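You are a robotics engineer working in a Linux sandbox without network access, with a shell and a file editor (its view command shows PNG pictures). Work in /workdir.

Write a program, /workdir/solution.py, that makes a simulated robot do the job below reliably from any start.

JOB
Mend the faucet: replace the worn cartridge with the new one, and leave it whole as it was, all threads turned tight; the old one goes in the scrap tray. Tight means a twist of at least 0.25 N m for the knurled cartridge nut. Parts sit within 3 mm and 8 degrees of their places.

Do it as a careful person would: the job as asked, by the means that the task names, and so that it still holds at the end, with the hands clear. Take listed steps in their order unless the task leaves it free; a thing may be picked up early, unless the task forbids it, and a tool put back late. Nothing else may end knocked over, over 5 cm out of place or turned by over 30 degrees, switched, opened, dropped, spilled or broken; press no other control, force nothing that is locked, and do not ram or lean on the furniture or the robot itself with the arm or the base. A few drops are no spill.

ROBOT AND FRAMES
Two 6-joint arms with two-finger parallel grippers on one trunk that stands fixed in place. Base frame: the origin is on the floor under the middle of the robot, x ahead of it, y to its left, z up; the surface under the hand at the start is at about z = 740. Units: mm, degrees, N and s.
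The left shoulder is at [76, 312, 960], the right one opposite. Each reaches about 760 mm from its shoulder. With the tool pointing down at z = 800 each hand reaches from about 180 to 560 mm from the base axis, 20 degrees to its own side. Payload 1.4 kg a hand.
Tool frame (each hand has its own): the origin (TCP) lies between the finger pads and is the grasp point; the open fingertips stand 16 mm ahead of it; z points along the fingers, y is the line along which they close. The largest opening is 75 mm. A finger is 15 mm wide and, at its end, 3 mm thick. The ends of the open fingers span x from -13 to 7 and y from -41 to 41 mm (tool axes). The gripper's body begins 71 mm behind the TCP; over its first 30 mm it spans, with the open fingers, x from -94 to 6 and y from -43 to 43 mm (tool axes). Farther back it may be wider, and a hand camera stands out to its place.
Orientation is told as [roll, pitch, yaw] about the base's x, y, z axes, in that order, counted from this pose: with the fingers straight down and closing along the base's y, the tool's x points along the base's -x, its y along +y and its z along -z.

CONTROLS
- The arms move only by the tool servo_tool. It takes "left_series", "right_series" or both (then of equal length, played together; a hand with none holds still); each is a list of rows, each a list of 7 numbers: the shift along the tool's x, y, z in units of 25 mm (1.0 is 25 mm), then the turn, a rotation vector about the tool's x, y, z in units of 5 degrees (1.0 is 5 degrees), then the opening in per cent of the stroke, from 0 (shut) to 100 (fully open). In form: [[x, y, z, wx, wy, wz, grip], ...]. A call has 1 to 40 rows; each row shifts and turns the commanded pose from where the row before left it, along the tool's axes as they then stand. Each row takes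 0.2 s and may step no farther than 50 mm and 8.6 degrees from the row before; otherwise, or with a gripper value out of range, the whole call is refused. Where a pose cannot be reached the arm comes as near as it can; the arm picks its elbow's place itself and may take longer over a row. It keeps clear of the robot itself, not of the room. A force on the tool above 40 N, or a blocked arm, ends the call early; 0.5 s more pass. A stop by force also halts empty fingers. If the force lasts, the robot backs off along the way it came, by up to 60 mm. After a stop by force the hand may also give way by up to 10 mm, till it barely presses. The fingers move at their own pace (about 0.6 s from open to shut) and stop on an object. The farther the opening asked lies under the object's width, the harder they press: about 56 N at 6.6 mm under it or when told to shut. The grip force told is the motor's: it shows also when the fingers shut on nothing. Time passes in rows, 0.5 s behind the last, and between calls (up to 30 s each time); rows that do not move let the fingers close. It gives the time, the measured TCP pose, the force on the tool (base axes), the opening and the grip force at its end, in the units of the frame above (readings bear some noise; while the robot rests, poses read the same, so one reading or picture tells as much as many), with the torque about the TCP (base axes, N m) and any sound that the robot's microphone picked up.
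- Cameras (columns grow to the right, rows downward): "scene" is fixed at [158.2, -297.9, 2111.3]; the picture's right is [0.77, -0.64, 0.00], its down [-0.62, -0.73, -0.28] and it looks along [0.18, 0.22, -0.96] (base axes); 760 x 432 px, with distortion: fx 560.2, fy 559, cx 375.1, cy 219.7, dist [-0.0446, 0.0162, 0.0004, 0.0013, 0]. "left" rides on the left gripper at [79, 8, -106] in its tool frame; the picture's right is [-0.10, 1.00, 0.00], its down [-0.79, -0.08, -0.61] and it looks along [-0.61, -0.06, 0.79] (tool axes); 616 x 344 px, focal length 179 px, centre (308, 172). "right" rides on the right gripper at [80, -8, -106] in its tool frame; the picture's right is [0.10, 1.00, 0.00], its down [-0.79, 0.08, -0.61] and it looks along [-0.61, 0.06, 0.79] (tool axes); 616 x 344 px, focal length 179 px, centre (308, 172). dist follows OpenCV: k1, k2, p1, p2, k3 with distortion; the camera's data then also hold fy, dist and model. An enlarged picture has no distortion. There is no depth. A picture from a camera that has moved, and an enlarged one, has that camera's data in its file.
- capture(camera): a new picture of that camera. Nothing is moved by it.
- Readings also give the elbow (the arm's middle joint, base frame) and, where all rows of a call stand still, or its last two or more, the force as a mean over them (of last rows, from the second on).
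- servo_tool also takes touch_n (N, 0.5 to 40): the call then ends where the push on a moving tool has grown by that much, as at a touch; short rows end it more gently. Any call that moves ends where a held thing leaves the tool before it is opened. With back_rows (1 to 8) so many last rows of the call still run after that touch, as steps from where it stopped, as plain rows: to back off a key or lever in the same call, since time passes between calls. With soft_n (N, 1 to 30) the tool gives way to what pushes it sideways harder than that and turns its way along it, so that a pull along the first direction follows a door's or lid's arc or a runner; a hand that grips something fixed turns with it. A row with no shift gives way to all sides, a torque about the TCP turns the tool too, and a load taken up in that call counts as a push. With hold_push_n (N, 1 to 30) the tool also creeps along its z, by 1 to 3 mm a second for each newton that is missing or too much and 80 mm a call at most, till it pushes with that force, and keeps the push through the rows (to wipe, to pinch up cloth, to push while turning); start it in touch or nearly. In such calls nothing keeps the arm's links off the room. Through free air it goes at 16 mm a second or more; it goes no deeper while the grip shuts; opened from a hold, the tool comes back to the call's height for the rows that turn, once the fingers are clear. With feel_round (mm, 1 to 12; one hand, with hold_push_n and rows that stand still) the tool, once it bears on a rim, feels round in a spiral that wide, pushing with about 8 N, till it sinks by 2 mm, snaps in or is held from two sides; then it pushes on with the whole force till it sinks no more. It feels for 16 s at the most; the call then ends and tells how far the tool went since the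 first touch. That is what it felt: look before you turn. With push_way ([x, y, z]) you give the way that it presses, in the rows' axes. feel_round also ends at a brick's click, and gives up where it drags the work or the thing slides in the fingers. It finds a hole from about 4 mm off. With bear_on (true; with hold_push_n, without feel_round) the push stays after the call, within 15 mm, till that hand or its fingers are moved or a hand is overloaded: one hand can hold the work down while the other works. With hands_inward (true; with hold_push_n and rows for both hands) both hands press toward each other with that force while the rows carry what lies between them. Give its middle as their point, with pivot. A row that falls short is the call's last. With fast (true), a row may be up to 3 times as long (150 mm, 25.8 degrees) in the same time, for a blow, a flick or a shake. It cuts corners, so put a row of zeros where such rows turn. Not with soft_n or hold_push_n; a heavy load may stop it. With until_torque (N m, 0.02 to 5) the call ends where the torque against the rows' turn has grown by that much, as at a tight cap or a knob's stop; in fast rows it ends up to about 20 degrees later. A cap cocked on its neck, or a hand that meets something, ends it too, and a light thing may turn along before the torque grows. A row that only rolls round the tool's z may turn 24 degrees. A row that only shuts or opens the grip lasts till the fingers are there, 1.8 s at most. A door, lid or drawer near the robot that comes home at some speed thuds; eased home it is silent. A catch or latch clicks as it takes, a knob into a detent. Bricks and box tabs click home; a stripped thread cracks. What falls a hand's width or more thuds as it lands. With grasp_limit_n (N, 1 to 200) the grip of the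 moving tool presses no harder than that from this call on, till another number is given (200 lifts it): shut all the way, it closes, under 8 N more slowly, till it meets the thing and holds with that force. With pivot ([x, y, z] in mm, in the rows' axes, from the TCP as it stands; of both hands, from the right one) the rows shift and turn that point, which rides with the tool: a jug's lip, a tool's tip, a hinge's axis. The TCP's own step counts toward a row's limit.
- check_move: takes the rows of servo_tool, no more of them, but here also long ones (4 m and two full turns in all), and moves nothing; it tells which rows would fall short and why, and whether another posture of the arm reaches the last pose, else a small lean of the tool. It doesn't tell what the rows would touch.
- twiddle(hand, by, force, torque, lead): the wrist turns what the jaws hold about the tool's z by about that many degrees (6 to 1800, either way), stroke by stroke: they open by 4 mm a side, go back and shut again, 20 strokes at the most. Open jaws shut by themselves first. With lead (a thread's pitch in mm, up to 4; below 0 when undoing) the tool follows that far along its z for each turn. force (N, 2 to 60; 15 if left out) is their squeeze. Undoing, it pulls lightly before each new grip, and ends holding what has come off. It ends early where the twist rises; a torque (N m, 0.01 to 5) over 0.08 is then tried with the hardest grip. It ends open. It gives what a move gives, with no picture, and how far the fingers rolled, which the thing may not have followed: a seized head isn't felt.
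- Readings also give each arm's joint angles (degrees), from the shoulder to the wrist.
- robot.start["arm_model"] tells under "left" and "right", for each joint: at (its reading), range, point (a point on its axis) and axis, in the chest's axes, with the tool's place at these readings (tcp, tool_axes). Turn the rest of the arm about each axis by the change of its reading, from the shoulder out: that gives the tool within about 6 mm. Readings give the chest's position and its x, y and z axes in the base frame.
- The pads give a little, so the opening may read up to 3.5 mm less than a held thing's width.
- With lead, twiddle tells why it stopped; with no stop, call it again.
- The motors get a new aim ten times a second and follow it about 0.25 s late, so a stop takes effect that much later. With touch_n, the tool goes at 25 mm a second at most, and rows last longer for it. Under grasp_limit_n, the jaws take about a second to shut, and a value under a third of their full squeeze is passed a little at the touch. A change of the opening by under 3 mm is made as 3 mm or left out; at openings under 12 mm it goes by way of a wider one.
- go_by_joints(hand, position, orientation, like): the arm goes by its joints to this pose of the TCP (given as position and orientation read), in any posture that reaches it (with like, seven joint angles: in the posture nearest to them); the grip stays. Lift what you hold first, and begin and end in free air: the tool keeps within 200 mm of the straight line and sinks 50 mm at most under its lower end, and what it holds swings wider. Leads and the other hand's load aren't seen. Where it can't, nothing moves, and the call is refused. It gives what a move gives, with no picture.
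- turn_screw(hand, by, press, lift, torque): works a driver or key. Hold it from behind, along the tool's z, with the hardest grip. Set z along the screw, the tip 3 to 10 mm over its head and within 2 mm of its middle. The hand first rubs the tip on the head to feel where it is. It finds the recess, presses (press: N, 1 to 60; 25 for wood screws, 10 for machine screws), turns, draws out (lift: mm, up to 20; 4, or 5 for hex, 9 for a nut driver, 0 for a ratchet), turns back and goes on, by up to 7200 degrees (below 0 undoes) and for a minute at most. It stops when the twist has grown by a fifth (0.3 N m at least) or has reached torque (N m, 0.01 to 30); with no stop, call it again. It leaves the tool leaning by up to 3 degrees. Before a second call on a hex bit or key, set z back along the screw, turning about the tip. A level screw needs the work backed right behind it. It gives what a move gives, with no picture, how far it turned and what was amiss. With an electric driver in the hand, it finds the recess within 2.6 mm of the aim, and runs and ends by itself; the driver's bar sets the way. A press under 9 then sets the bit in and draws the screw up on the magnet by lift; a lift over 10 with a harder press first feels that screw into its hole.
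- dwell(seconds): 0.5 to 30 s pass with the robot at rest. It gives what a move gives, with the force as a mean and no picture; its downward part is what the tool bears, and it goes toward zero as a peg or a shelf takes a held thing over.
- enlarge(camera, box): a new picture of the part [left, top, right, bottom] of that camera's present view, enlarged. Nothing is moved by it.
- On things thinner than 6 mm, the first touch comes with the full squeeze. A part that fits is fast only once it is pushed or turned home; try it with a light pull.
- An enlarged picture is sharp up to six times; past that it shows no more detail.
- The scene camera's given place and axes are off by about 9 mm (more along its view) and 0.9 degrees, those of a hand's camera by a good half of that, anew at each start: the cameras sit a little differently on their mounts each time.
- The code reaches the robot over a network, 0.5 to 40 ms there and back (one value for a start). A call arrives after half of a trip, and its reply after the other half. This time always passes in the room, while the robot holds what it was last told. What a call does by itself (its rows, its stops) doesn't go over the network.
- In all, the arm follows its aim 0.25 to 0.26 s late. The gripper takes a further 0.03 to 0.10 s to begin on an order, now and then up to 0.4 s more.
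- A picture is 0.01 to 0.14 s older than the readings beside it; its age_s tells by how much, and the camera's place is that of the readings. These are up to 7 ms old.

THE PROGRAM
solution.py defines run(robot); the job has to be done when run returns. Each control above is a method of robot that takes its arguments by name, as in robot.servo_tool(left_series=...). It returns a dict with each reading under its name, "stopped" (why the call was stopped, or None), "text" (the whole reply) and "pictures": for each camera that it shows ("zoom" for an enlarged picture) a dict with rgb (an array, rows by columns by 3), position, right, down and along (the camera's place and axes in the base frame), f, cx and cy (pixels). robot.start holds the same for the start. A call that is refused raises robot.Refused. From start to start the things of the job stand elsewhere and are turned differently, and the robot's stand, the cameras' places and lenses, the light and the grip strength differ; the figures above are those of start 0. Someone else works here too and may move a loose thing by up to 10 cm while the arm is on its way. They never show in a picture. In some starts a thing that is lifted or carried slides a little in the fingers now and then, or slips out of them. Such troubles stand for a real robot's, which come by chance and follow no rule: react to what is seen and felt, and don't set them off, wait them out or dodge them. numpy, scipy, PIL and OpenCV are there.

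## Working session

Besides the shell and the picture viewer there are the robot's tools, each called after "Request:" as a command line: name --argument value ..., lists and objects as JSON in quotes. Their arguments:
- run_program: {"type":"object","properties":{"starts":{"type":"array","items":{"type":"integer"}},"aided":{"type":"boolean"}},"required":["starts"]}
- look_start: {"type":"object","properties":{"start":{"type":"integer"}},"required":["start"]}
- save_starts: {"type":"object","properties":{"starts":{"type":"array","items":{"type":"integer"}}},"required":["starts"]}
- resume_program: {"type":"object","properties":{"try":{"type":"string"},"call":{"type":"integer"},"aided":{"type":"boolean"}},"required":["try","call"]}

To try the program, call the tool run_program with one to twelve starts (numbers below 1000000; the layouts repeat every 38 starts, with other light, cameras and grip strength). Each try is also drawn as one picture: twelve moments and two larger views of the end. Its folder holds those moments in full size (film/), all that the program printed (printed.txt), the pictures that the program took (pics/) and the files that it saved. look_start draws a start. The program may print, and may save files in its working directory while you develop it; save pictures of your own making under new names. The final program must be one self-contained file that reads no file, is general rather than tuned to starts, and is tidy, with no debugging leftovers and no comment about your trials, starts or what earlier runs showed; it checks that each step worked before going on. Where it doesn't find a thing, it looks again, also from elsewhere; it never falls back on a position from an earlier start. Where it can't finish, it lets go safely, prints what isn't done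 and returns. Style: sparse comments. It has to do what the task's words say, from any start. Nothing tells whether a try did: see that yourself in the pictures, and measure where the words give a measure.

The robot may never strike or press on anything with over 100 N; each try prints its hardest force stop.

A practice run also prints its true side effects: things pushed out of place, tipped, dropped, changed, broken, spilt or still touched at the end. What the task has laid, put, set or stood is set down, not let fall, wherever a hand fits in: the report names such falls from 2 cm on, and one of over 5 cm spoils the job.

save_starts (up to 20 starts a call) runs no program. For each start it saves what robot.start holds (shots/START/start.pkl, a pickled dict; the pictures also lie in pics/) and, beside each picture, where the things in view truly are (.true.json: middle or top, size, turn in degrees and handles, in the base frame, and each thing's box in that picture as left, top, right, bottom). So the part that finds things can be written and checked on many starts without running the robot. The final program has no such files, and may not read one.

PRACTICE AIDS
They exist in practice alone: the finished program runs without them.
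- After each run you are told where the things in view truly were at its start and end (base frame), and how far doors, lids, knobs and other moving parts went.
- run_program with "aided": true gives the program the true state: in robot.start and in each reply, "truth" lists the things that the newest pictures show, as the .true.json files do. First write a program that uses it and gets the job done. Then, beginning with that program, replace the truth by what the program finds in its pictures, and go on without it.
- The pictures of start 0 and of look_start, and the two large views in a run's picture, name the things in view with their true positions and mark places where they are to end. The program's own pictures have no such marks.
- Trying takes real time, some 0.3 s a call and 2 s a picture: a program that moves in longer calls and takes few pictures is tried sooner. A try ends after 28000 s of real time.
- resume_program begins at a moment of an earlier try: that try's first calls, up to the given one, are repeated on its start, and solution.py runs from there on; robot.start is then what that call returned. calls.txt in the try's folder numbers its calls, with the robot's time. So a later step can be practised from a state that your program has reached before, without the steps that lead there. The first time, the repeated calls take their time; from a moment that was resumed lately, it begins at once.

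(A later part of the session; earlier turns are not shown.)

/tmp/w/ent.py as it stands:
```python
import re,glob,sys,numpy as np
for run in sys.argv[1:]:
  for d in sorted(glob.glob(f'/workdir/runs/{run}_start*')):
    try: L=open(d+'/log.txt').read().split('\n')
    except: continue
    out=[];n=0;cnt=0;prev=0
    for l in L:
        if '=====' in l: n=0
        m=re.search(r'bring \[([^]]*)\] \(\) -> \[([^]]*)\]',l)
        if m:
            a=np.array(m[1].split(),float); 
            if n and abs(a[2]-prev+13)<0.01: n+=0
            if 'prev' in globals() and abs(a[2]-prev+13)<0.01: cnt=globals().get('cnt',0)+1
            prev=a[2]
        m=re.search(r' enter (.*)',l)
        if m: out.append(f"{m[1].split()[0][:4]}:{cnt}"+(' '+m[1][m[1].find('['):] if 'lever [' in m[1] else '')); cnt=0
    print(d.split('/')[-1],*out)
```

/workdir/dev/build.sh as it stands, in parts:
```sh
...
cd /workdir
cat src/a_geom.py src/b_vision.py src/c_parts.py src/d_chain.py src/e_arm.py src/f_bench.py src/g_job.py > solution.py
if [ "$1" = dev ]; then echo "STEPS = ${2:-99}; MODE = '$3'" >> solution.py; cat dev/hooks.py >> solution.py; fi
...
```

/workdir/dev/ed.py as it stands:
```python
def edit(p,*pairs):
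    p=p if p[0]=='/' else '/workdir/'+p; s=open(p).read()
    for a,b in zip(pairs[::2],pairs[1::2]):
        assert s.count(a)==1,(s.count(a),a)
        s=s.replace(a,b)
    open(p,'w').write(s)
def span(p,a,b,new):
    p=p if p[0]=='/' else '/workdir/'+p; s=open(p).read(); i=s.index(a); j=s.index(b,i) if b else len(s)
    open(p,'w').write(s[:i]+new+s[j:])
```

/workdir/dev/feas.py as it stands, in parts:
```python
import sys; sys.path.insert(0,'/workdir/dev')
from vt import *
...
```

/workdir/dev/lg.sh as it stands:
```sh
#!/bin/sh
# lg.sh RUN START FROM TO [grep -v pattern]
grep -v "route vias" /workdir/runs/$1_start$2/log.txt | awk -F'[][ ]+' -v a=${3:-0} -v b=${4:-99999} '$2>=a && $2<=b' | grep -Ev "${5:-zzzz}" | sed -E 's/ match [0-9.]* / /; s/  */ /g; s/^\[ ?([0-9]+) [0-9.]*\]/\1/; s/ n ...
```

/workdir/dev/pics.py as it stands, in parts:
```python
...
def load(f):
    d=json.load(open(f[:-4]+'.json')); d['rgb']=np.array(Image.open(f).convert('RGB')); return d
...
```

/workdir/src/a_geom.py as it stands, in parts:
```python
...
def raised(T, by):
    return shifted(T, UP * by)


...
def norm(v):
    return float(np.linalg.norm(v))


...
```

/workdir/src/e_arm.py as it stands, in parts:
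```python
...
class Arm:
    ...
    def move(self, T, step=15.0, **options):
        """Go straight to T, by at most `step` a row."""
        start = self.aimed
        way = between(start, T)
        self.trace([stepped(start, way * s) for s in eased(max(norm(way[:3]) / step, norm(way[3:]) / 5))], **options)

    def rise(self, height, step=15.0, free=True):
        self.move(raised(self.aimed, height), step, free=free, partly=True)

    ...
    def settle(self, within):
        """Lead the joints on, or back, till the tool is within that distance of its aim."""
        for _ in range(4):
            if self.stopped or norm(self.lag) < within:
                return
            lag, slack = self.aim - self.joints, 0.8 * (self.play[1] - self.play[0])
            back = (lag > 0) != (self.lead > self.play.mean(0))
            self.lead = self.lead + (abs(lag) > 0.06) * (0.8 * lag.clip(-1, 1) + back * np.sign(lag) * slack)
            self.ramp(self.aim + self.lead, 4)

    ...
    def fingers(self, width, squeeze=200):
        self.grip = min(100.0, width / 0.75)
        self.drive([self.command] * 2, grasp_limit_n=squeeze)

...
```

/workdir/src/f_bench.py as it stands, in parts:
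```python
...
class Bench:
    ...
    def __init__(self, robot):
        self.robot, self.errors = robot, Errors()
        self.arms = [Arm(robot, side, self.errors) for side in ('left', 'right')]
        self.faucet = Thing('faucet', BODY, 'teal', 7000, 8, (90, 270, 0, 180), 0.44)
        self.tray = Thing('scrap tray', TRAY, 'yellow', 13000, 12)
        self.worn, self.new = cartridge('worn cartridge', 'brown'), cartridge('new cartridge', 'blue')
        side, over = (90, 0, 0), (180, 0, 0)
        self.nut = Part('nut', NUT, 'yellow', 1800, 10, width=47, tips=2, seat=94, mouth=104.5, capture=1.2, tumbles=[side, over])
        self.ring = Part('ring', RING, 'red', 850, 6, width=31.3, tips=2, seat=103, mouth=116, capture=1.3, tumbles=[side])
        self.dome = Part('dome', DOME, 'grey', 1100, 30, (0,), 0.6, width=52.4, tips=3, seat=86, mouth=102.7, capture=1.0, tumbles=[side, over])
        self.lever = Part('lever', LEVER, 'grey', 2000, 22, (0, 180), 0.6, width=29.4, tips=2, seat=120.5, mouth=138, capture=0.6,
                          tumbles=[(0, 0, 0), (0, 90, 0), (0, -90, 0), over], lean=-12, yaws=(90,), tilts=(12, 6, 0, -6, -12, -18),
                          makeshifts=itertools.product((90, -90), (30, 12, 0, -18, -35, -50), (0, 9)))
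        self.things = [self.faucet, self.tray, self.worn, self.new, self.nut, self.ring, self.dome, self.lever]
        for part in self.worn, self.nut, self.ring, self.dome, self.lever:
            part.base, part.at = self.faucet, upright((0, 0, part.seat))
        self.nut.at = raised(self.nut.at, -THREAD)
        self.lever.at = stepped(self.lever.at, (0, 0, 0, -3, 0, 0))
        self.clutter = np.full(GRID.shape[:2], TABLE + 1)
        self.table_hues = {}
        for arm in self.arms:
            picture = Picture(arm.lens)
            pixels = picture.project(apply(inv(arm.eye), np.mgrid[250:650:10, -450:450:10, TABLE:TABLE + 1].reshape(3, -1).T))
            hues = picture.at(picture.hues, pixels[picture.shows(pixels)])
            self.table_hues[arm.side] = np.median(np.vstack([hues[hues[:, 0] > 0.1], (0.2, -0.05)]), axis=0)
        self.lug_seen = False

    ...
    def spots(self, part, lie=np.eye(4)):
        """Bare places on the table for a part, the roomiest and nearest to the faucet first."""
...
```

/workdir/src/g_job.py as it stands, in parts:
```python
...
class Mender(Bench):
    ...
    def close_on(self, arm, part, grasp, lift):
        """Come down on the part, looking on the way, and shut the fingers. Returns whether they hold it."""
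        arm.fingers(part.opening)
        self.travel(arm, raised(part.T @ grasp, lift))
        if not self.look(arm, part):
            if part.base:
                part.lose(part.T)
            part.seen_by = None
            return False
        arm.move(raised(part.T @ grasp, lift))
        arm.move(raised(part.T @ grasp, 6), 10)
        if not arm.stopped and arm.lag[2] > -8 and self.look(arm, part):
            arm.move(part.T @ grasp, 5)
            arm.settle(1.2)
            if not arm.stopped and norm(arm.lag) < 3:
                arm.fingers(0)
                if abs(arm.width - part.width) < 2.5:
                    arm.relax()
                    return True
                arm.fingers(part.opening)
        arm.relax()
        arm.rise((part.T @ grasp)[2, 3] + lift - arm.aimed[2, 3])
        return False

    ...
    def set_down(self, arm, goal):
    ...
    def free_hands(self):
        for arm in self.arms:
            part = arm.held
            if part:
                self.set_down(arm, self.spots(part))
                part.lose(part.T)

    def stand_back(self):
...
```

Request:
run_program --starts '[44,51,76,77,79,81,83,88]' --aided true

```text
start 44: the program ran to its end; ended at 1918 s after 1140 calls; force stops 0; side effects: none; picture: runs/046_start44/film.png
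truly, at the start (base frame, mm): new cartridge middle [540.0, -92.0, 778.0], turned -47.0 degrees; heat limit ring middle [425.0, 230.0, 848.0], turned -180.0 degrees; faucet lever middle [425.0, 266.0, 872.0], turned -180.0 degrees; faucet dome middle [425.0, 230.0, 842.0], turned -180.0 degrees; scrap tray top [478.0, 67.0, 744.0], turned 72.0 degrees; bleach cup middle [180.0, 240.0, 756.0], turned -82.0 degrees; cup cover middle [240.0, 40.0, 749.0], turned -86.0 degrees; scrap tray middle [478.0, 67.0, 751.0], turned 72.0 degrees
truly, at the end (base frame, mm): new cartridge middle [540.0, -92.0, 778.0], turned -47.0 degrees; heat limit ring middle [321.0, 476.0, 745.0], turned 180.0 degrees; faucet lever middle [441.0, 473.0, 752.0], turned 180.0 degrees; knurled cartridge nut middle [357.0, 124.0, 747.0], turned -140.0 degrees; faucet dome middle [321.0, 360.0, 756.0], turned 176.0 degrees; worn cartridge middle [405.0, 237.0, 854.0], turned -125.0 degrees; scrap tray top [478.0, 67.0, 744.0], turned 72.0 degrees; bleach cup middle [180.0, 240.0, 756.0], turned -82.0 degrees
take the nut off: the nut slipped out of the fingers
put the worn cartridge in the scrap tray: the worn cartridge slid in the fingers
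put the worn cartridge in the scrap tray: the worn cartridge slipped out of the fingers
put the worn cartridge in the scrap tray: the worn cartridge was not found
put the worn cartridge in the scrap tray: the worn cartridge was not found
put the worn cartridge in the scrap tray: the worn cartridge was not found
put the worn cartridge in the scrap tray: the worn cartridge was not found
put the worn cartridge in the scrap tray: the worn cartridge was not found
put the worn cartridge in the scrap tray: the worn cartridge was not found
Not done: put the worn cartridge in the scrap tray; fit the new cartridge; fit the nut; tighten the nut; fit the ring; fit the dome; fit the lever
calls 1140 pics 301 real 1737 cpu 438

start 51: the program ran to its end; ended at 1279 s after 818 calls; force stops 0; side effects: none; picture: runs/046_start51/film.png
truly, at the start (base frame, mm): new cartridge middle [331.0, -205.0, 778.0], turned -30.0 degrees; heat limit ring middle [475.0, 130.0, 848.0], turned -180.0 degrees; faucet lever middle [475.0, 166.0, 872.0], turned -180.0 degrees; faucet dome middle [475.0, 130.0, 842.0], turned -180.0 degrees; scrap tray top [475.0, -300.0, 744.0], turned -90.0 degrees; bleach cup middle [230.0, 140.0, 756.0], turned -82.0 degrees; cup cover middle [290.0, -60.0, 749.0], turned -86.0 degrees; scrap tray middle [475.0, -300.0, 751.0], turned -90.0 degrees
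truly, at the end (base frame, mm): new cartridge middle [475.0, 132.0, 840.0], turned -178.0 degrees; heat limit ring middle [476.0, 130.0, 848.0], turned 175.0 degrees; faucet lever middle [474.0, 166.0, 872.0], turned -178.0 degrees; knurled cartridge nut middle [475.0, 130.0, 835.0], turned 10.0 degrees; faucet dome middle [475.0, 130.0, 842.0], turned 180.0 degrees; worn cartridge middle [477.0, -303.0, 782.0], turned 122.0 degrees; scrap tray top [475.0, -300.0, 744.0], turned -90.0 degrees; scrap tray middle [475.0, -300.0, 751.0], turned -90.0 degrees; bleach cup middle [230.0, 140.0, 756.0], turned -82.0 degrees; cup cover middle [290.0, -60.0, 749.0], turned -86.0 degrees
take the nut off: the nut slipped out of the fingers
fit the new cartridge: the new cartridge slipped out of the fingers
fit the nut: the nut slipped out of the fingers
fit the ring: the ring slipped out of the fingers
The faucet is mended.
calls 818 pics 115 real 1251 cpu 95

start 76: the program ran to its end; ended at 1303 s after 832 calls; force stops 0; side effects: none; picture: runs/046_start76/film.png
truly, at the start (base frame, mm): new cartridge middle [510.0, -73.0, 778.0], turned -29.0 degrees; heat limit ring middle [525.0, 130.0, 848.0], turned -180.0 degrees; faucet lever middle [525.0, 166.0, 872.0], turned -180.0 degrees; faucet dome middle [525.0, 130.0, 842.0], turned -180.0 degrees; scrap tray top [484.0, -247.0, 744.0], turned 50.0 degrees; cup cover middle [340.0, -60.0, 749.0], turned -86.0 degrees; bleach cup middle [280.0, 140.0, 756.0], turned -82.0 degrees; scrap tray middle [484.0, -247.0, 751.0], turned 50.0 degrees
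truly, at the end (base frame, mm): new cartridge middle [525.0, 131.0, 840.0], turned 179.0 degrees; heat limit ring middle [525.0, 130.0, 848.0], turned -179.0 degrees; faucet lever middle [526.0, 165.0, 872.0], turned 179.0 degrees; knurled cartridge nut middle [525.0, 130.0, 835.0], turned -53.0 degrees; faucet dome middle [525.0, 130.0, 842.0], turned -180.0 degrees; worn cartridge middle [485.0, -249.0, 782.0], turned 139.0 degrees; scrap tray top [484.0, -247.0, 744.0], turned 50.0 degrees; scrap tray middle [484.0, -247.0, 751.0], turned 50.0 degrees; bleach cup middle [280.0, 140.0, 756.0], turned -82.0 degrees; cup cover middle [340.0, -60.0, 749.0], turned -86.0 degrees
take the nut off: the nut slipped out of the fingers
fit the new cartridge: the new cartridge slipped out of the fingers
fit the lever: the lever slipped out of the fingers
The faucet is mended.
calls 832 pics 106 real 1314 cpu 101

start 77: the program ran to its end; ended at 1149 s after 723 calls; force stops 0; side effects: none; picture: runs/046_start77/film.png
truly, at the start (base frame, mm): new cartridge middle [460.0, 452.0, 778.0], turned 113.0 degrees; heat limit ring middle [425.0, 330.0, 848.0], turned -180.0 degrees; faucet lever middle [425.0, 366.0, 872.0], turned -180.0 degrees; faucet dome middle [425.0, 330.0, 842.0], turned -180.0 degrees; worn cartridge middle [425.0, 331.0, 840.0], turned -180.0 degrees; scrap tray top [407.0, 151.0, 744.0], turned 171.0 degrees; bleach cup middle [180.0, 340.0, 756.0], turned -82.0 degrees; scrap tray middle [407.0, 151.0, 751.0], turned 171.0 degrees; cup cover middle [240.0, 140.0, 749.0], turned -86.0 degrees
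truly, at the end (base frame, mm): new cartridge middle [425.0, 332.0, 840.0], turned -179.0 degrees; heat limit ring middle [425.0, 331.0, 848.0], turned 167.0 degrees; faucet lever middle [424.0, 366.0, 872.0], turned -179.0 degrees; knurled cartridge nut middle [425.0, 330.0, 835.0], turned -124.0 degrees; faucet dome middle [425.0, 330.0, 842.0], turned -178.0 degrees; worn cartridge middle [407.0, 150.0, 782.0], turned 141.0 degrees; scrap tray top [407.0, 151.0, 744.0], turned 171.0 degrees; bleach cup middle [180.0, 340.0, 756.0], turned -82.0 degrees; cup cover middle [240.0, 140.0, 749.0], turned -86.0 degrees; scrap tray middle [407.0, 151.0, 751.0], turned 171.0 degrees
take the dome off: the dome slipped out of the fingers
take the ring off: the ring slipped out of the fingers
fit the new cartridge: the new cartridge slipped out of the fingers
fit the lever: the lever slipped out of the fingers
The faucet is mended.
calls 723 pics 97 real 1198 cpu 96

start 79: the program ran to its end; ended at 1131 s after 719 calls; force stops 0; side effects: none; picture: runs/046_start79/film.png
truly, at the start (base frame, mm): new cartridge middle [650.0, 248.0, 778.0], turned -97.0 degrees; faucet lever middle [475.0, 216.0, 872.0], turned -180.0 degrees; faucet dome middle [475.0, 180.0, 842.0], turned -180.0 degrees; scrap tray top [511.0, -119.0, 744.0], turned -82.0 degrees; scrap tray middle [511.0, -119.0, 751.0], turned -82.0 degrees; bleach cup middle [230.0, 190.0, 756.0], turned -82.0 degrees; cup cover middle [290.0, -10.0, 749.0], turned -86.0 degrees; leaflet middle [729.0, -103.0, 873.0], turned -88.0 degrees
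truly, at the end (base frame, mm): new cartridge middle [475.0, 181.0, 840.0], turned -179.0 degrees; heat limit ring middle [475.0, 179.0, 848.0], turned -176.0 degrees; faucet lever middle [474.0, 215.0, 872.0], turned -179.0 degrees; knurled cartridge nut middle [475.0, 180.0, 835.0], turned 147.0 degrees; faucet dome middle [475.0, 180.0, 842.0], turned -178.0 degrees; worn cartridge middle [514.0, -124.0, 782.0], turned -19.0 degrees; scrap tray top [511.0, -119.0, 744.0], turned -81.0 degrees; bleach cup middle [230.0, 190.0, 756.0], turned -82.0 degrees; scrap tray middle [511.0, -119.0, 751.0], turned -81.0 degrees
take the dome off: the dome slipped out of the fingers
take the ring off: the ring slipped out of the fingers
put the worn cartridge in the scrap tray: the worn cartridge slipped out of the fingers
The faucet is mended.
calls 719 pics 96 real 1161 cpu 93

start 81: the program ran to its end; ended at 1092 s after 690 calls; force stops 0; side effects: none; picture: runs/046_start81/film.png
truly, at the start (base frame, mm): new cartridge middle [315.0, 111.0, 778.0], turned 149.0 degrees; heat limit ring middle [425.0, 230.0, 848.0], turned -180.0 degrees; faucet lever middle [425.0, 266.0, 872.0], turned -180.0 degrees; faucet dome middle [425.0, 230.0, 842.0], turned -180.0 degrees; scrap tray top [453.0, -28.0, 744.0], turned -166.0 degrees; bleach cup middle [180.0, 240.0, 756.0], turned -82.0 degrees; scrap tray middle [453.0, -28.0, 751.0], turned -166.0 degrees; cup cover middle [240.0, 40.0, 749.0], turned -86.0 degrees
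truly, at the end (base frame, mm): new cartridge middle [425.0, 231.0, 840.0], turned -180.0 degrees; heat limit ring middle [425.0, 230.0, 848.0], turned -179.0 degrees; faucet lever middle [425.0, 266.0, 872.0], turned -180.0 degrees; faucet dome middle [425.0, 230.0, 842.0], turned -180.0 degrees; worn cartridge middle [451.0, -25.0, 782.0], turned 166.0 degrees; scrap tray top [453.0, -28.0, 744.0], turned -166.0 degrees; bleach cup middle [180.0, 240.0, 756.0], turned -82.0 degrees
take the lever off: the lever slipped out of the fingers
take the dome off: the dome slipped out of the fingers
take the nut off: the nut slipped out of the fingers
fit the new cartridge: the new cartridge slipped out of the fingers
The faucet is mended.
calls 690 pics 92 real 1116 cpu 103

start 83: the program ran to its end; ended at 1259 s after 794 calls; force stops 0; side effects: none; picture: runs/046_start83/film.png
truly, at the start (base frame, mm): new cartridge middle [522.0, 21.0, 778.0], turned 77.0 degrees; faucet lever middle [525.0, 266.0, 872.0], turned -180.0 degrees; faucet dome middle [525.0, 230.0, 842.0], turned -180.0 degrees; scrap tray top [525.0, -200.0, 744.0], turned -90.0 degrees; bleach cup middle [280.0, 240.0, 756.0], turned -82.0 degrees; cup cover middle [340.0, 40.0, 749.0], turned -86.0 degrees; scrap tray middle [525.0, -200.0, 751.0], turned -90.0 degrees
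truly, at the end (base frame, mm): new cartridge middle [525.0, 232.0, 840.0], turned -179.0 degrees; heat limit ring middle [525.0, 230.0, 848.0], turned -180.0 degrees; faucet lever middle [526.0, 266.0, 873.0], turned 179.0 degrees; knurled cartridge nut middle [525.0, 230.0, 835.0], turned 83.0 degrees; faucet dome middle [525.0, 230.0, 842.0], turned 179.0 degrees; worn cartridge middle [526.0, -202.0, 782.0], turned 31.0 degrees; scrap tray top [525.0, -200.0, 744.0], turned -90.0 degrees; bleach cup middle [280.0, 240.0, 756.0], turned -82.0 degrees; scrap tray middle [525.0, -200.0, 751.0], turned -90.0 degrees
take the dome off: the dome slipped out of the fingers
fit the new cartridge: the new cartridge slipped out of the fingers
fit the dome: the dome slipped out of the fingers
The faucet is mended.
calls 794 pics 110 real 1268 cpu 99

start 88: the program ran to its end; ended at 1241 s after 782 calls; force stops 0; side effects: none; picture: runs/046_start88/film.png
truly, at the start (base frame, mm): new cartridge middle [519.0, 66.0, 778.0], turned 72.0 degrees; faucet lever middle [525.0, 216.0, 872.0], turned -180.0 degrees; faucet dome middle [525.0, 180.0, 842.0], turned -180.0 degrees; scrap tray top [475.0, -155.0, 744.0], turned 176.0 degrees; bleach cup middle [280.0, 190.0, 756.0], turned -82.0 degrees; cup cover middle [340.0, -10.0, 749.0], turned -86.0 degrees; scrap tray middle [475.0, -155.0, 751.0], turned 176.0 degrees
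truly, at the end (base frame, mm): new cartridge middle [525.0, 181.0, 840.0], turned 179.0 degrees; heat limit ring middle [525.0, 180.0, 848.0], turned -179.0 degrees; faucet lever middle [525.0, 216.0, 872.0], turned 179.0 degrees; knurled cartridge nut middle [525.0, 180.0, 835.0], turned -95.0 degrees; faucet dome middle [525.0, 180.0, 842.0], turned 180.0 degrees; worn cartridge middle [477.0, -157.0, 782.0], turned 118.0 degrees; scrap tray top [475.0, -155.0, 744.0], turned 176.0 degrees; bleach cup middle [280.0, 190.0, 756.0], turned -82.0 degrees; scrap tray middle [475.0, -155.0, 751.0], turned 176.0 degrees
put the worn cartridge in the scrap tray: the worn cartridge slid in the fingers
fit the ring: the ring slipped out of the fingers
fit the lever: the lever slipped out of the fingers
The faucet is mended.
calls 782 pics 103 real 1243 cpu 88
```

```bash
cd /workdir && grep -n "FAULT" runs/046_start*/log.txt | sed -E 's/runs.046_start//; s/.log.txt:[0-9]*://; s/  */ /g' | tr '\n' ';' | cut -c1-1800; echo; a=$(grep -m1 "FAULT worn" runs/046_start44/log.txt | awk -F'[][ ]+' '{print $2}'); W=175 sh dev/lg.sh 046 44 $a $((a+62)) "pull|screw|fit TROUBLE" | head -44
```

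```text
44[ 216 358.4] FAULT nut mounted drop from 16;44[ 262 424.8] FAULT worn cartridge mounted slide;51[ 214 360.1] FAULT nut mounted drop from 45;51[ 363 583.6] FAULT new cartridge table drop from 19;51[ 427 686.0] FAULT nut table drop from 10;51[ 671 1081.0] FAULT ring table drop from 19;76[ 226 378.3] FAULT nut mounted drop from 25;76[ 399 630.5] FAULT new cartridge table drop from 28;76[ 791 1236.6] FAULT lever table drop from 41;77[ 66 89.0] FAULT dome mounted drop from 14;77[ 119 168.8] FAULT ring mounted drop from 20;77[ 320 505.1] FAULT new cartridge table drop from 32;77[ 671 1059.6] FAULT lever table drop from 15;79[ 67 93.6] FAULT dome mounted drop from 46;79[ 110 162.4] FAULT ring mounted drop from 10;79[ 306 503.2] FAULT worn cartridge table drop from 11;81[ 41 54.9] FAULT lever mounted drop from 36;81[ 88 143.4] FAULT dome mounted drop from 46;81[ 260 443.9] FAULT nut mounted drop from 29;81[ 338 550.5] FAULT new cartridge table drop from 15;83[ 66 90.1] FAULT dome mounted drop from 45;83[ 373 600.8] FAULT new cartridge table drop from 46;83[ 714 1141.3] FAULT dome table drop from 32;88[ 300 496.9] FAULT worn cartridge table slide;88[ 655 1058.6] FAULT ring table drop from 27;88[ 740 1175.9] FAULT lever table drop from 20;

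262 close_on worn cartridge True w 22.7 tool (424.2,231.3,857.9 y-57.1 t0.1)
262 FAULT worn cartridge mounted slide
267 pick TROUBLE the worn cartridge slid in the fingers
269 STOP stopped in row 6 (left hand): the held thing left the tool; the commanded pose is now the measured one
270 travel TROUBLE the worn cartridge slipped out of the fingers
270 ===== put the worn cartridge in the scrap tray
272 travel l (397.3,245.7,990.6 y-30 t15) err [ 0.97 -1. 2.28]
273 sight l faucet True 0.48 -> (426.6,228.9,740 y0.1 t0) 
273 sight l worn cartridge False n20 score 0.30 -> (429.7,225.8,865.1 y2.5 t1) TRUE [405, 237] foot 819 y55 t74
275 travel l (429.7,225.8,900 y-60 t0) err [2.89 0.31 2.44]
278 travel l (290,430,990 y0 t10) err [1. 0.57 0.81]
281 travel l (502.1,153.1,895.6 y-30 t15) err [-1.53 1.57 -4.49]
284 travel l (310,190,990 y0 t10) err [-0.26 0.29 1.91]
287 travel l (488.5,242,895.6 y-15 t15) err [-1.76 1.46 -2.66]
290 travel l (445.3,201.3,895.6 y-30 t15) err [-1.3 0.56 0.51]
291 sight l worn cartridge False n28 score 0.25 -> (429.7,225.8,865.1 y2.5 t1) TRUE [405, 237] foot 819 y55 t74
293 travel l (280,-50,990 y-20 t15) err [-1.33 -2.31 -2.98]
296 travel l (514.6,330,900 y105 t0) err [-1.4 -0.18 -2.37]
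299 travel l (520,250,900 y90 t0) err [ 1.02 -1.54 3.6 ]
302 travel l (336.5,275.5,900 y45 t0) err [-0.23 0.35 0.79]
303 sight l worn cartridge False n28 score 0.15 -> (429.7,225.8,865.1 y2.5 t1) TRUE [405, 237] foot 819 y55 t74
305 travel l (490.9,433.2,895.6 y30 t15) err [-0.35 -0. 1.25]
308 travel l (474,96,882.6 y-45 t30) err [-1.63 2.73 2.41]
313 travel r (490.9,-166.8,895.6 y30 t15) err [ 0.54 0.62 -1.67]
316 travel r (486.1,-0.8,882.6 y45 t30) err [-1.21 1.19 0.32]
317 sight r worn cartridge False n28 score 0.21 -> (429.7,225.8,865.1 y2.5 t1) TRUE [405, 237] foot 819 y55 t74
319 travel r (487.5,-341.3,895.6 y-15 t15) err [-2.7 0.09 -0.57]
324 travel l (340,250,900 y0 t0) err [-1.9 1.22 1.04]
```

```bash
cd /workdir && python3 - <<'E'
import sys; sys.path.insert(0,'/workdir/dev')
from ed import *
edit('src/g_job.py','''            if part:
                self.set_down(arm, self.spots(part))
''','''            if part:
                arm.rise(45, 6, free=False)
                self.set_down(arm, self.spots(part))
''')
E
for d in runs/043_start* runs/046_start[5-8]*; do echo "${d##*/} $(grep -E "TROUBLE|REFUSED|STOP|short|False|Traceback" $d/log.txt | grep -vE "stops False|base False|slipped|slid |faucet False|pick False" | sed -E 's/^\[ *([0-9]+) *[0-9.]*\] */\1 /; s/ n[0-9]+ score//; s/ (match|w |\().*//' | head -7 | tr '\n' ';' | cut -c1-220)"; done; python3 /tmp/w/ent.py 043 | tail -14; grep -h "screw (-24" runs/043*/log.txt runs/046*/log.txt | sed -E 's/.*twist //; s/TRUE.*foot//' | cut -c1-110
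```

```text
043_start41 298 find_lug False;651 close_on lever False;651 pick lever False;
043_start43 
043_start44 272 find_lug False;283 STOP stopped in row 15;294 find_lug False;371 sight l new cartridge False 0.26;375 sight l new cartridge False 0.25;379 sight l new cartridge False 0.27;393 sight l new cartridge False 0.24;
043_start46 45 close_on lever False;45 pick lever False;315 find_lug False;359 close_on new cartridge False;359 pick new cartridge False;
043_start47 95 close_on ring False;95 pick ring False;
043_start48 
043_start49 
043_start50 312 find_lug False;
043_start51 88 close_on ring False;88 pick ring False;103 close_on ring False;103 pick ring False;675 sight l lever False 0.34;675 close_on lever False;675 pick lever False;
043_start52 72 close_on dome False;72 pick dome False;
043_start56 
043_start8 268 close_on worn cartridge False;268 pick worn cartridge False;311 find_lug False;
046_start51 227 find nut flat False base True;726 close_on dome False;726 pick dome False;733 sight l dome False 0.07;735 close_on dome False;735 pick dome False;739 sight l dome False 0.02;
046_start76 239 find nut flat False base True;275 close_on worn cartridge False;275 pick worn cartridge False;289 close_on worn cartridge False;289 pick worn cartridge False;747 close_on dome False;747 pick dome False;
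046_start77 75 find dome flat False base True;128 find ring flat False base True;683 sight l lever False 0.06;
046_start79 76 find dome flat False base True;119 find ring flat False base True;360 find_lug False;
046_start81 50 sight l lever False 0.26;65 sight l lever False 0.40;68 sight l lever False 0.44;97 find dome flat False base True;273 find nut flat False base True;
046_start83 75 find dome flat False base True;110 close_on ring False;110 pick ring False;328 find_lug False;359 find_lug False;390 find_lug False;
046_start88 290 close_on worn cartridge False;290 pick worn cartridge False;360 find_lug False;
043_start41 new:1 nut:1 ring:1 dome:2
043_start43 new:1 nut:1 ring:1 dome:1
043_start44
043_start46 new:1 nut:2 ring:1 dome:1
043_start47 new:1 nut:1 ring:1 dome:1
043_start48 new:1 nut:1 ring:1 dome:4
043_start49 new:1 nut:1 ring:1 dome:1
043_start50 new:1 nut:1 ring:1 dome:3
043_start51 new:1 nut:1 ring:1 dome:1
043_start52 new:1 nut:1 ring:2 dome:1
043_start56 new:1 nut:1 ring:1 dome:1
043_start8 new:1 nut:1 ring:1 dome:1
0.57 rose 0.2 w 47.0 .22 .36 .54 .57   828.0 y31 t0
0.60 rose -0.0 w 47.1 .19 .37 .52 .60   828.0 y-8 t0
0.66 rose 0.1 w 47.2 .20 .31 .39 .49 .52 .66   828.0 y110 t0
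0.57 rose 0.2 w 46.8 .24 .33 .54 .57   828.0 y-20 t0
0.59 rose -0.2 w 47.2 .31 .42 .53 .48 .59   828.0 y-127 t0
0.59 rose 0.6 w 47.2 .21 .35 .59   828.0 y-92 t0
0.84 rose -0.5 w 47.3 .17 .36 .52 .84   828.0 y128 t0
0.59 rose 0.1 w 46.8 .16 .41 .46 .51 .26 .40 .54 .59   828.0 y-5 t0
0.63 rose -0.5 w 47.3 .20 .39 .63   828.0 y111 t0
0.57 rose 0.4 w 46.7 .22 .35 .52 .35 .35 .44 .54 .57   828.0 y85 t0
0.57 rose 0.0 w 47.2 .15 .39 .57   828.0 y107 t0
0.58 rose 0.5 w 47.2 .20 .37 .58   828.0 y-171 t0
0.19 rose -0.6 w 46.8 .09 .05 .06 .06 .08 .09 .03 .19 .09 .10 .13 .15 .14 .08 .12 .16   829.0 y2 t0
0.64 rose 0.5 w 46.8 .26 .41 .41 .36 .44 .48 .54 .53 .64   828.0 y127 t0
0.78 rose -0.2 w 47.4 .16 .39 .54 .78   828.0 y56 t0
0.57 rose -0.5 w 47.3 .26 .41 .57   828.0 y-33 t0
0.58 rose -0.1 w 47.1 .20 .29 .58   828.0 y95 t0
0.55 rose -0.4 w 47.0 .23 .41 .46 .55   828.0 y-97 t0
0.55 rose -0.4 w 47.3 .18 .37 .55   828.0 y84 t0
```

```bash
cd /workdir && for x in "043 47 84 96" "043 51 78 104" "046 76 264 290"; do echo "-- $x"; W=150 sh dev/lg.sh $x "pull|faucet True|pick"; done; python3 - <<'E'
import pickle,glob,numpy as np
for r,s,cs in ('043','47',(84,96)),('043','51',(78,104)),('046','76',(264,290)):
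    d=pickle.load(open(f'/workdir/runs/{r}_start{s}/dbg.pkl','rb'))
    print(r,s,[tuple(round(x,1) for x in t) for t in d['settle'] if cs[0]<=t[0]<=cs[1]])
A=np.array([t for f in glob.glob('/workdir/runs/04[36]_*/dbg.pkl') for t in pickle.load(open(f,'rb'))['settle']])
for w in 1.0,1.2,1.5:
    a=A[A[:,1]==w]; print(w,len(a),'before',np.percentile(a[:,2],[50,90,99]).round(1),'after',np.percentile(a[:,3],[50,90,95,99]).round(1),'calls',np.bincount(a[:,4].astype(int)))
E
```

```text
-- 043 47 84 96
85 travel l (473.7,177.3,905 y75 t0) err [ 0.59 1.15 -1.25]
86 sight l ring True 0.70 -> (474.6,179.6,843.6 y-0.1 t0.9) TRUE [475, 180] foot 843 y0 t0
89 sight l ring True 0.72 -> (474.6,179.5,843.7 y-0.1 t1.1) TRUE [475, 180] foot 843 y0 t0
95 close_on ring False w 53.2 tool (474.2,175.4,905.8 y74.5 t1.1)
95 plan ring left (473.7,176.3,861.6 y74.9 t1.1) stops False
-- 043 51 78 104
79 travel l (474.5,126.6,905 y75 t0) err [-2.04 0.24 -1.74]
80 sight l ring True 0.73 -> (475.2,129.2,843.4 y0.1 t0.8) TRUE [475, 130] foot 843 y0 t0
83 sight l ring True 0.76 -> (475.1,129.1,843.6 y0.1 t0.9) TRUE [475, 130] foot 843 y0 t0
88 close_on ring False w 53.3 tool (474.5,125.6,904.6 y74.9 t1.2)
88 plan ring left (474.2,125.9,861.5 y75.1 t0.9) stops False
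91 travel l (474.2,125.9,905 y75.1 t0.9) err [ 0.82 -0.51 0.1 ]
92 sight l ring True 0.76 -> (475.2,129.2,844.1 y0.1 t1.5) TRUE [475, 130] foot 843 y6 t0
95 sight l ring True 0.73 -> (475.3,129.3,843.9 y0.1 t1.3) TRUE [475, 130] foot 843 y6 t0
103 close_on ring False w 53.3 tool (474.4,125.7,904.8 y74.8 t1.2)
103 plan ring left (474.3,126,861.8 y75.1 t1.3) stops False
-- 046 76 264 290
264 travel l (522.5,130.2,901.9 y-44.9 t20) err [-0.4 -1.92 2.93]
265 sight l worn cartridge True 0.64 -> (526.1,126.7,802.1 y0.5 t0.1) TRUE [524, 131] foot 802 y0 t0
268 sight l worn cartridge True 0.61 -> (526,126.9,802.1 y0.3 t0.1) TRUE [524, 131] foot 802 y0 t0
275 close_on worn cartridge False w 45 tool (526.1,131.2,903.5 y-44.7 t20.8)
275 plan worn cartridge left (522.1,130.8,859 y-44.7 t19.9) stops True
278 travel l (522.1,130.8,901.9 y-44.7 t19.9) err [-1.05 0.71 1.42]
279 sight l worn cartridge True 0.63 -> (525.7,127.1,802 y0.5 t0.4) TRUE [524, 131] foot 802 y0 t0
282 sight l worn cartridge True 0.63 -> (525.6,127.3,801.9 y1 t0.7) TRUE [524, 131] foot 802 y0 t0
289 close_on worn cartridge False w 45 tool (522.6,130.5,901.1 y-43.8 t19.4)
289 plan worn cartridge left (522,130.5,858.9 y-44 t19.3) stops True
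043 47 [(91, 1.2, 2.4, 0.8, 1)]
043 51 [(84, 1.2, 0.9, 0.9, 0), (99, 1.2, 1.5, 0.7, 3)]
046 76 [(273, 1.2, 1.8, 3.7, 4), (287, 1.2, 1.7, 3.3, 4)]
1.0 103 before [1.5 3.3 4.9] after [0.8 2.  2.9 3.6] calls [28 22 11  9 33]
1.2 237 before [1.4 2.5 3.7] after [1.  1.7 2.8 4.5] calls [96 41 29 26 45]
1.5 475 before [1.3 2.6 3.7] after [1.  1.4 1.5 2.1] calls [272 113  32  22  36]
```

```bash
cd /workdir && python3 - <<'E'
import sys; sys.path.insert(0,'/workdir/dev')
from ed import *
edit('src/e_arm.py','''        """Lead the joints on, or back, till the tool is within that distance of its aim."""
        for _ in range(4):
            if self.stopped or norm(self.lag) < within:
                return
            lag, slack = self.aim - self.joints, 0.8 * (self.play[1] - self.play[0])
''','''        """Lead the joints on, or back, till the tool is within about that distance of its aim."""
        for count in range(7):
            if self.stopped or norm(self.lag) < within + 0.2 * count:
                return
            lag, slack = self.aim - self.joints, 0.75 ** (count + 1) * (self.play[1] - self.play[0])
''')
edit('src/g_job.py','''            arm.move(part.T @ grasp, 5)
            arm.settle(1.2)
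            if not arm.stopped and norm(arm.lag) < 3:
                arm.fingers(0)
''','''            for higher in 0, 1.5:
                arm.move(raised(part.T @ grasp, higher), 5)
                arm.settle(1.2)
                if arm.stopped or norm(arm.lag) > 3:
                    break
                arm.fingers(0)
''')
edit('src/f_bench.py','width=31.3, tips=2,','width=31.3, tips=2.7,')
E
sh dev/build.sh dev 99; cp -r src /tmp/w/src_047
```

```text
1845 solution.py
```

Request:
run_program --starts '[20,21,22,23,24,25,26,27]'

```text
start 20: the program ran to its end; ended at 1084 s after 699 calls; force stops 0; side effects: none; picture: runs/047_start20/film.png
truly, at the start (base frame, mm): new cartridge middle [613.0, -11.0, 778.0], turned -33.0 degrees; heat limit ring middle [525.0, 180.0, 848.0], turned -180.0 degrees; faucet lever middle [525.0, 216.0, 872.0], turned -180.0 degrees; faucet dome middle [525.0, 180.0, 842.0], turned -180.0 degrees; scrap tray top [479.0, -200.0, 744.0], turned 1.0 degrees; cup cover middle [340.0, -10.0, 749.0], turned -86.0 degrees; bleach cup middle [280.0, 190.0, 756.0], turned -82.0 degrees; scrap tray middle [479.0, -200.0, 751.0], turned 1.0 degrees
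truly, at the end (base frame, mm): new cartridge middle [525.0, 181.0, 840.0], turned -179.0 degrees; heat limit ring middle [525.0, 180.0, 848.0], turned 180.0 degrees; faucet lever middle [525.0, 215.0, 873.0], turned 180.0 degrees; knurled cartridge nut middle [525.0, 180.0, 835.0], turned -156.0 degrees; faucet dome middle [525.0, 180.0, 842.0], turned 180.0 degrees; worn cartridge middle [480.0, -205.0, 782.0], turned 122.0 degrees; scrap tray top [479.0, -200.0, 744.0], turned 1.0 degrees; bleach cup middle [280.0, 190.0, 756.0], turned -82.0 degrees; scrap tray middle [479.0, -200.0, 751.0], turned 1.0 degrees
fit the nut: the nut slipped out of the fingers
The faucet is mended.
calls 699 pics 86 real 1158 cpu 65

start 21: the program ran to its end; ended at 1026 s after 638 calls; force stops 0; side effects: none; picture: runs/047_start21/film.png
truly, at the start (base frame, mm): new cartridge middle [460.0, 94.0, 778.0], turned -83.0 degrees; heat limit ring middle [525.0, 180.0, 848.0], turned -180.0 degrees; faucet lever middle [525.0, 216.0, 872.0], turned -180.0 degrees; faucet dome middle [525.0, 180.0, 842.0], turned -180.0 degrees; scrap tray top [525.0, -250.0, 744.0], turned -90.0 degrees; cup cover middle [340.0, -10.0, 749.0], turned -86.0 degrees; bleach cup middle [280.0, 190.0, 756.0], turned -82.0 degrees; scrap tray middle [525.0, -250.0, 751.0], turned -90.0 degrees
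truly, at the end (base frame, mm): new cartridge middle [525.0, 181.0, 840.0], turned -178.0 degrees; heat limit ring middle [525.0, 180.0, 848.0], turned -179.0 degrees; faucet lever middle [524.0, 216.0, 872.0], turned -178.0 degrees; knurled cartridge nut middle [525.0, 180.0, 835.0], turned -159.0 degrees; faucet dome middle [525.0, 180.0, 842.0], turned -180.0 degrees; worn cartridge middle [525.0, -252.0, 782.0], turned 90.0 degrees; scrap tray top [525.0, -250.0, 744.0], turned -90.0 degrees; bleach cup middle [280.0, 190.0, 756.0], turned -82.0 degrees; scrap tray middle [525.0, -250.0, 751.0], turned -90.0 degrees
The faucet is mended.
calls 638 pics 78 real 1103 cpu 61

start 22: the program ran to its end; ended at 942 s after 603 calls; force stops 0; side effects: none; picture: runs/047_start22/film.png
truly, at the start (base frame, mm): new cartridge middle [456.0, 175.0, 778.0], turned -71.0 degrees; heat limit ring middle [475.0, 330.0, 848.0], turned -180.0 degrees; faucet lever middle [475.0, 366.0, 872.0], turned -180.0 degrees; faucet dome middle [475.0, 330.0, 842.0], turned -180.0 degrees; scrap tray top [426.0, 37.0, 744.0], turned 161.0 degrees; bleach cup middle [230.0, 340.0, 756.0], turned -82.0 degrees; scrap tray middle [426.0, 37.0, 751.0], turned 161.0 degrees; cup cover middle [290.0, 140.0, 749.0], turned -86.0 degrees
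truly, at the end (base frame, mm): new cartridge middle [475.0, 332.0, 840.0], turned 179.0 degrees; heat limit ring middle [475.0, 330.0, 848.0], turned -180.0 degrees; faucet lever middle [477.0, 366.0, 873.0], turned 177.0 degrees; knurled cartridge nut middle [475.0, 330.0, 835.0], turned -99.0 degrees; faucet dome middle [475.0, 330.0, 842.0], turned 180.0 degrees; worn cartridge middle [423.0, 35.0, 782.0], turned 161.0 degrees; scrap tray top [426.0, 37.0, 744.0], turned 161.0 degrees; bleach cup middle [230.0, 340.0, 756.0], turned -82.0 degrees; cup cover middle [290.0, 140.0, 749.0], turned -86.0 degrees
The faucet is mended.
calls 603 pics 76 real 1006 cpu 54

start 23: the program ran to its end; ended at 1014 s after 638 calls; force stops 0; side effects: none; picture: runs/047_start23/film.png
truly, at the start (base frame, mm): new cartridge middle [523.0, 149.0, 778.0], turned -3.0 degrees; heat limit ring middle [525.0, 280.0, 848.0], turned -180.0 degrees; faucet lever middle [525.0, 316.0, 872.0], turned -180.0 degrees; faucet dome middle [525.0, 280.0, 842.0], turned -180.0 degrees; scrap tray top [553.0, -83.0, 744.0], turned -153.0 degrees; bleach cup middle [280.0, 290.0, 756.0], turned -82.0 degrees; scrap tray middle [553.0, -83.0, 751.0], turned -153.0 degrees; cup cover middle [340.0, 90.0, 749.0], turned -86.0 degrees
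truly, at the end (base frame, mm): new cartridge middle [525.0, 281.0, 840.0], turned -178.0 degrees; heat limit ring middle [525.0, 279.0, 848.0], turned 180.0 degrees; faucet lever middle [524.0, 315.0, 872.0], turned -178.0 degrees; knurled cartridge nut middle [525.0, 280.0, 835.0], turned 124.0 degrees; faucet dome middle [525.0, 280.0, 842.0], turned 180.0 degrees; worn cartridge middle [552.0, -84.0, 782.0], turned 175.0 degrees; scrap tray top [553.0, -83.0, 744.0], turned -153.0 degrees; bleach cup middle [280.0, 290.0, 756.0], turned -82.0 degrees; cup cover middle [340.0, 90.0, 749.0], turned -86.0 degrees
The faucet is mended.
calls 638 pics 78 real 1066 cpu 59

start 24: the program ran to its end; ended at 1014 s after 638 calls; force stops 0; side effects: none; picture: runs/047_start24/film.png
truly, at the start (base frame, mm): new cartridge middle [459.0, 61.0, 778.0], turned 77.0 degrees; heat limit ring middle [425.0, 280.0, 848.0], turned -180.0 degrees; faucet lever middle [425.0, 316.0, 872.0], turned -180.0 degrees; faucet dome middle [425.0, 280.0, 842.0], turned -180.0 degrees; scrap tray top [425.0, -150.0, 744.0], turned -90.0 degrees; scrap tray middle [425.0, -150.0, 751.0], turned -90.0 degrees; bleach cup middle [180.0, 290.0, 756.0], turned -82.0 degrees; cup cover middle [240.0, 90.0, 749.0], turned -86.0 degrees; leaflet middle [649.0, 80.0, 873.0], turned -78.0 degrees
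truly, at the end (base frame, mm): new cartridge middle [425.0, 282.0, 840.0], turned -177.0 degrees; heat limit ring middle [425.0, 280.0, 848.0], turned -179.0 degrees; faucet lever middle [424.0, 316.0, 872.0], turned -177.0 degrees; knurled cartridge nut middle [425.0, 280.0, 835.0], turned 118.0 degrees; faucet dome middle [425.0, 280.0, 842.0], turned 179.0 degrees; worn cartridge middle [427.0, -152.0, 782.0], turned 91.0 degrees; scrap tray top [425.0, -150.0, 744.0], turned -90.0 degrees; bleach cup middle [180.0, 290.0, 756.0], turned -82.0 degrees; scrap tray middle [425.0, -150.0, 751.0], turned -90.0 degrees; cup cover middle [240.0, 90.0, 749.0], turned -86.0 degrees
The faucet is mended.
calls 638 pics 85 real 1090 cpu 63

start 25: the program ran to its end; ended at 966 s after 619 calls; force stops 0; side effects: none; picture: runs/047_start25/film.png
truly, at the start (base frame, mm): new cartridge middle [355.0, 215.0, 778.0], turned -84.0 degrees; heat limit ring middle [475.0, 280.0, 848.0], turned -180.0 degrees; faucet lever middle [475.0, 316.0, 872.0], turned -180.0 degrees; faucet dome middle [475.0, 280.0, 842.0], turned -180.0 degrees; scrap tray top [552.0, 75.0, 744.0], turned 147.0 degrees; bleach cup middle [230.0, 290.0, 756.0], turned -82.0 degrees; cup cover middle [290.0, 90.0, 749.0], turned -86.0 degrees; scrap tray middle [552.0, 75.0, 751.0], turned 147.0 degrees
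truly, at the end (base frame, mm): new cartridge middle [475.0, 281.0, 840.0], turned -179.0 degrees; heat limit ring middle [475.0, 280.0, 848.0], turned -180.0 degrees; faucet lever middle [475.0, 316.0, 873.0], turned -180.0 degrees; knurled cartridge nut middle [475.0, 280.0, 835.0], turned 120.0 degrees; faucet dome middle [475.0, 280.0, 842.0], turned -180.0 degrees; worn cartridge middle [537.0, 84.0, 782.0], turned -154.0 degrees; scrap tray top [552.0, 75.0, 744.0], turned 147.0 degrees; bleach cup middle [230.0, 290.0, 756.0], turned -82.0 degrees; cup cover middle [290.0, 90.0, 749.0], turned -86.0 degrees
The faucet is mended.
calls 619 pics 75 real 1052 cpu 53

start 26: the program ran to its end; ended at 1066 s after 672 calls; force stops 0; side effects: none; picture: runs/047_start26/film.png
truly, at the start (base frame, mm): new cartridge middle [581.0, -41.0, 778.0], turned -117.0 degrees; heat limit ring middle [525.0, 180.0, 848.0], turned -180.0 degrees; faucet lever middle [525.0, 216.0, 872.0], turned -180.0 degrees; faucet dome middle [525.0, 180.0, 842.0], turned -180.0 degrees; scrap tray top [473.0, -187.0, 744.0], turned -152.0 degrees; bleach cup middle [280.0, 190.0, 756.0], turned -82.0 degrees; cup cover middle [340.0, -10.0, 749.0], turned -86.0 degrees; scrap tray middle [473.0, -187.0, 751.0], turned -152.0 degrees
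truly, at the end (base frame, mm): new cartridge middle [525.0, 181.0, 840.0], turned -179.0 degrees; heat limit ring middle [524.0, 180.0, 848.0], turned 180.0 degrees; faucet lever middle [524.0, 216.0, 872.0], turned -179.0 degrees; knurled cartridge nut middle [525.0, 180.0, 835.0], turned -165.0 degrees; faucet dome middle [525.0, 180.0, 842.0], turned -180.0 degrees; worn cartridge middle [475.0, -186.0, 782.0], turned 119.0 degrees; scrap tray top [473.0, -187.0, 744.0], turned -152.0 degrees; bleach cup middle [280.0, 190.0, 756.0], turned -82.0 degrees; scrap tray middle [473.0, -187.0, 751.0], turned -152.0 degrees
The faucet is mended.
calls 672 pics 84 real 1119 cpu 62

start 27: the program ran to its end; ended at 976 s after 632 calls; force stops 0; side effects: none; picture: runs/047_start27/film.png
truly, at the start (base frame, mm): new cartridge middle [370.0, 143.0, 778.0], turned 8.0 degrees; faucet lever middle [425.0, 266.0, 872.0], turned -180.0 degrees; faucet dome middle [425.0, 230.0, 842.0], turned -180.0 degrees; scrap tray top [409.0, -109.0, 744.0], turned 170.0 degrees; scrap tray middle [409.0, -109.0, 751.0], turned 170.0 degrees; bleach cup middle [180.0, 240.0, 756.0], turned -82.0 degrees; cup cover middle [240.0, 40.0, 749.0], turned -86.0 degrees
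truly, at the end (base frame, mm): new cartridge middle [425.0, 231.0, 840.0], turned -176.0 degrees; heat limit ring middle [425.0, 230.0, 848.0], turned -178.0 degrees; faucet lever middle [423.0, 266.0, 873.0], turned -177.0 degrees; knurled cartridge nut middle [425.0, 230.0, 835.0], turned -173.0 degrees; faucet dome middle [425.0, 230.0, 842.0], turned -179.0 degrees; worn cartridge middle [392.0, -105.0, 782.0], turned -160.0 degrees; scrap tray top [409.0, -109.0, 744.0], turned 170.0 degrees; bleach cup middle [180.0, 240.0, 756.0], turned -82.0 degrees; scrap tray middle [409.0, -109.0, 751.0], turned 170.0 degrees
The faucet is mended.
calls 632 pics 78 real 1074 cpu 56
```

```bash
cd /workdir && grep -h "screw (-24" runs/047*/log.txt | sed -E 's/.*twist //' | cut -c1-100; echo; grep -h "TEXT" runs/04[367]*/log.txt | sed -E 's/.*TEXT //' | cut -c1-60 | sort | uniq -c | sort -rn | head; echo; for d in runs/047*; do awk '/=====/{s=$0; sub(/.*===== /,"",s)} /pull lag/{n[s]++} END{for(k in n) printf "%s:%d  ",k,n[k]; print ""}' $d/log.txt; done; for d in runs/047*; do echo "${d##*/} $(grep -E "TROUBLE|REFUSED|STOP|short|False|Traceback" $d/log.txt | grep -vE "stops False|base False|faucet False|pick False" | sed -E 's/^\[ *([0-9]+) *[0-9.]*\] */\1 /; s/ n[0-9]+ score//; s/ (match|w |\().*//' | head -7 | tr '\n' ';' | cut -c1-220)"; done
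```

```text
0.65 rose 0.2 w 46.8 .20 .44 .53 .41 .24 .41 .43 .65  
0.69 rose 0.6 w 47.3 .25 .38 .69  
0.59 rose 0.3 w 47.1 .16 .43 .59  
0.62 rose 0.3 w 47.2 .18 .37 .62  
0.71 rose 0.2 w 47.4 .19 .29 .51 .71  
0.76 rose -0.6 w 47.5 .20 .36 .52 .76  
0.56 rose -0.1 w 47.1 .21 .40 .56  
0.58 rose 0.3 w 46.7 .17 .24 .32 .51 .50 .58  

     28 heard: pop
     26 heard: snap









047_start20 364 STOP stopped in row 8;365 pick TROUBLE the nut slipped out of the fingers;365 fit TROUBLE the nut slipped out of the fingers;
047_start21 
047_start22 
047_start23 
047_start24 563 sight l dome False 0.11;565 close_on dome False;565 pick dome False;569 sight l dome False 0.05;569 close_on dome False;569 pick dome False;
047_start25 
047_start26 
047_start27 520 sight l ring False 0.06;522 close_on ring False;522 pick ring False;526 sight l ring False 0.01;526 close_on ring False;526 pick ring False;
```

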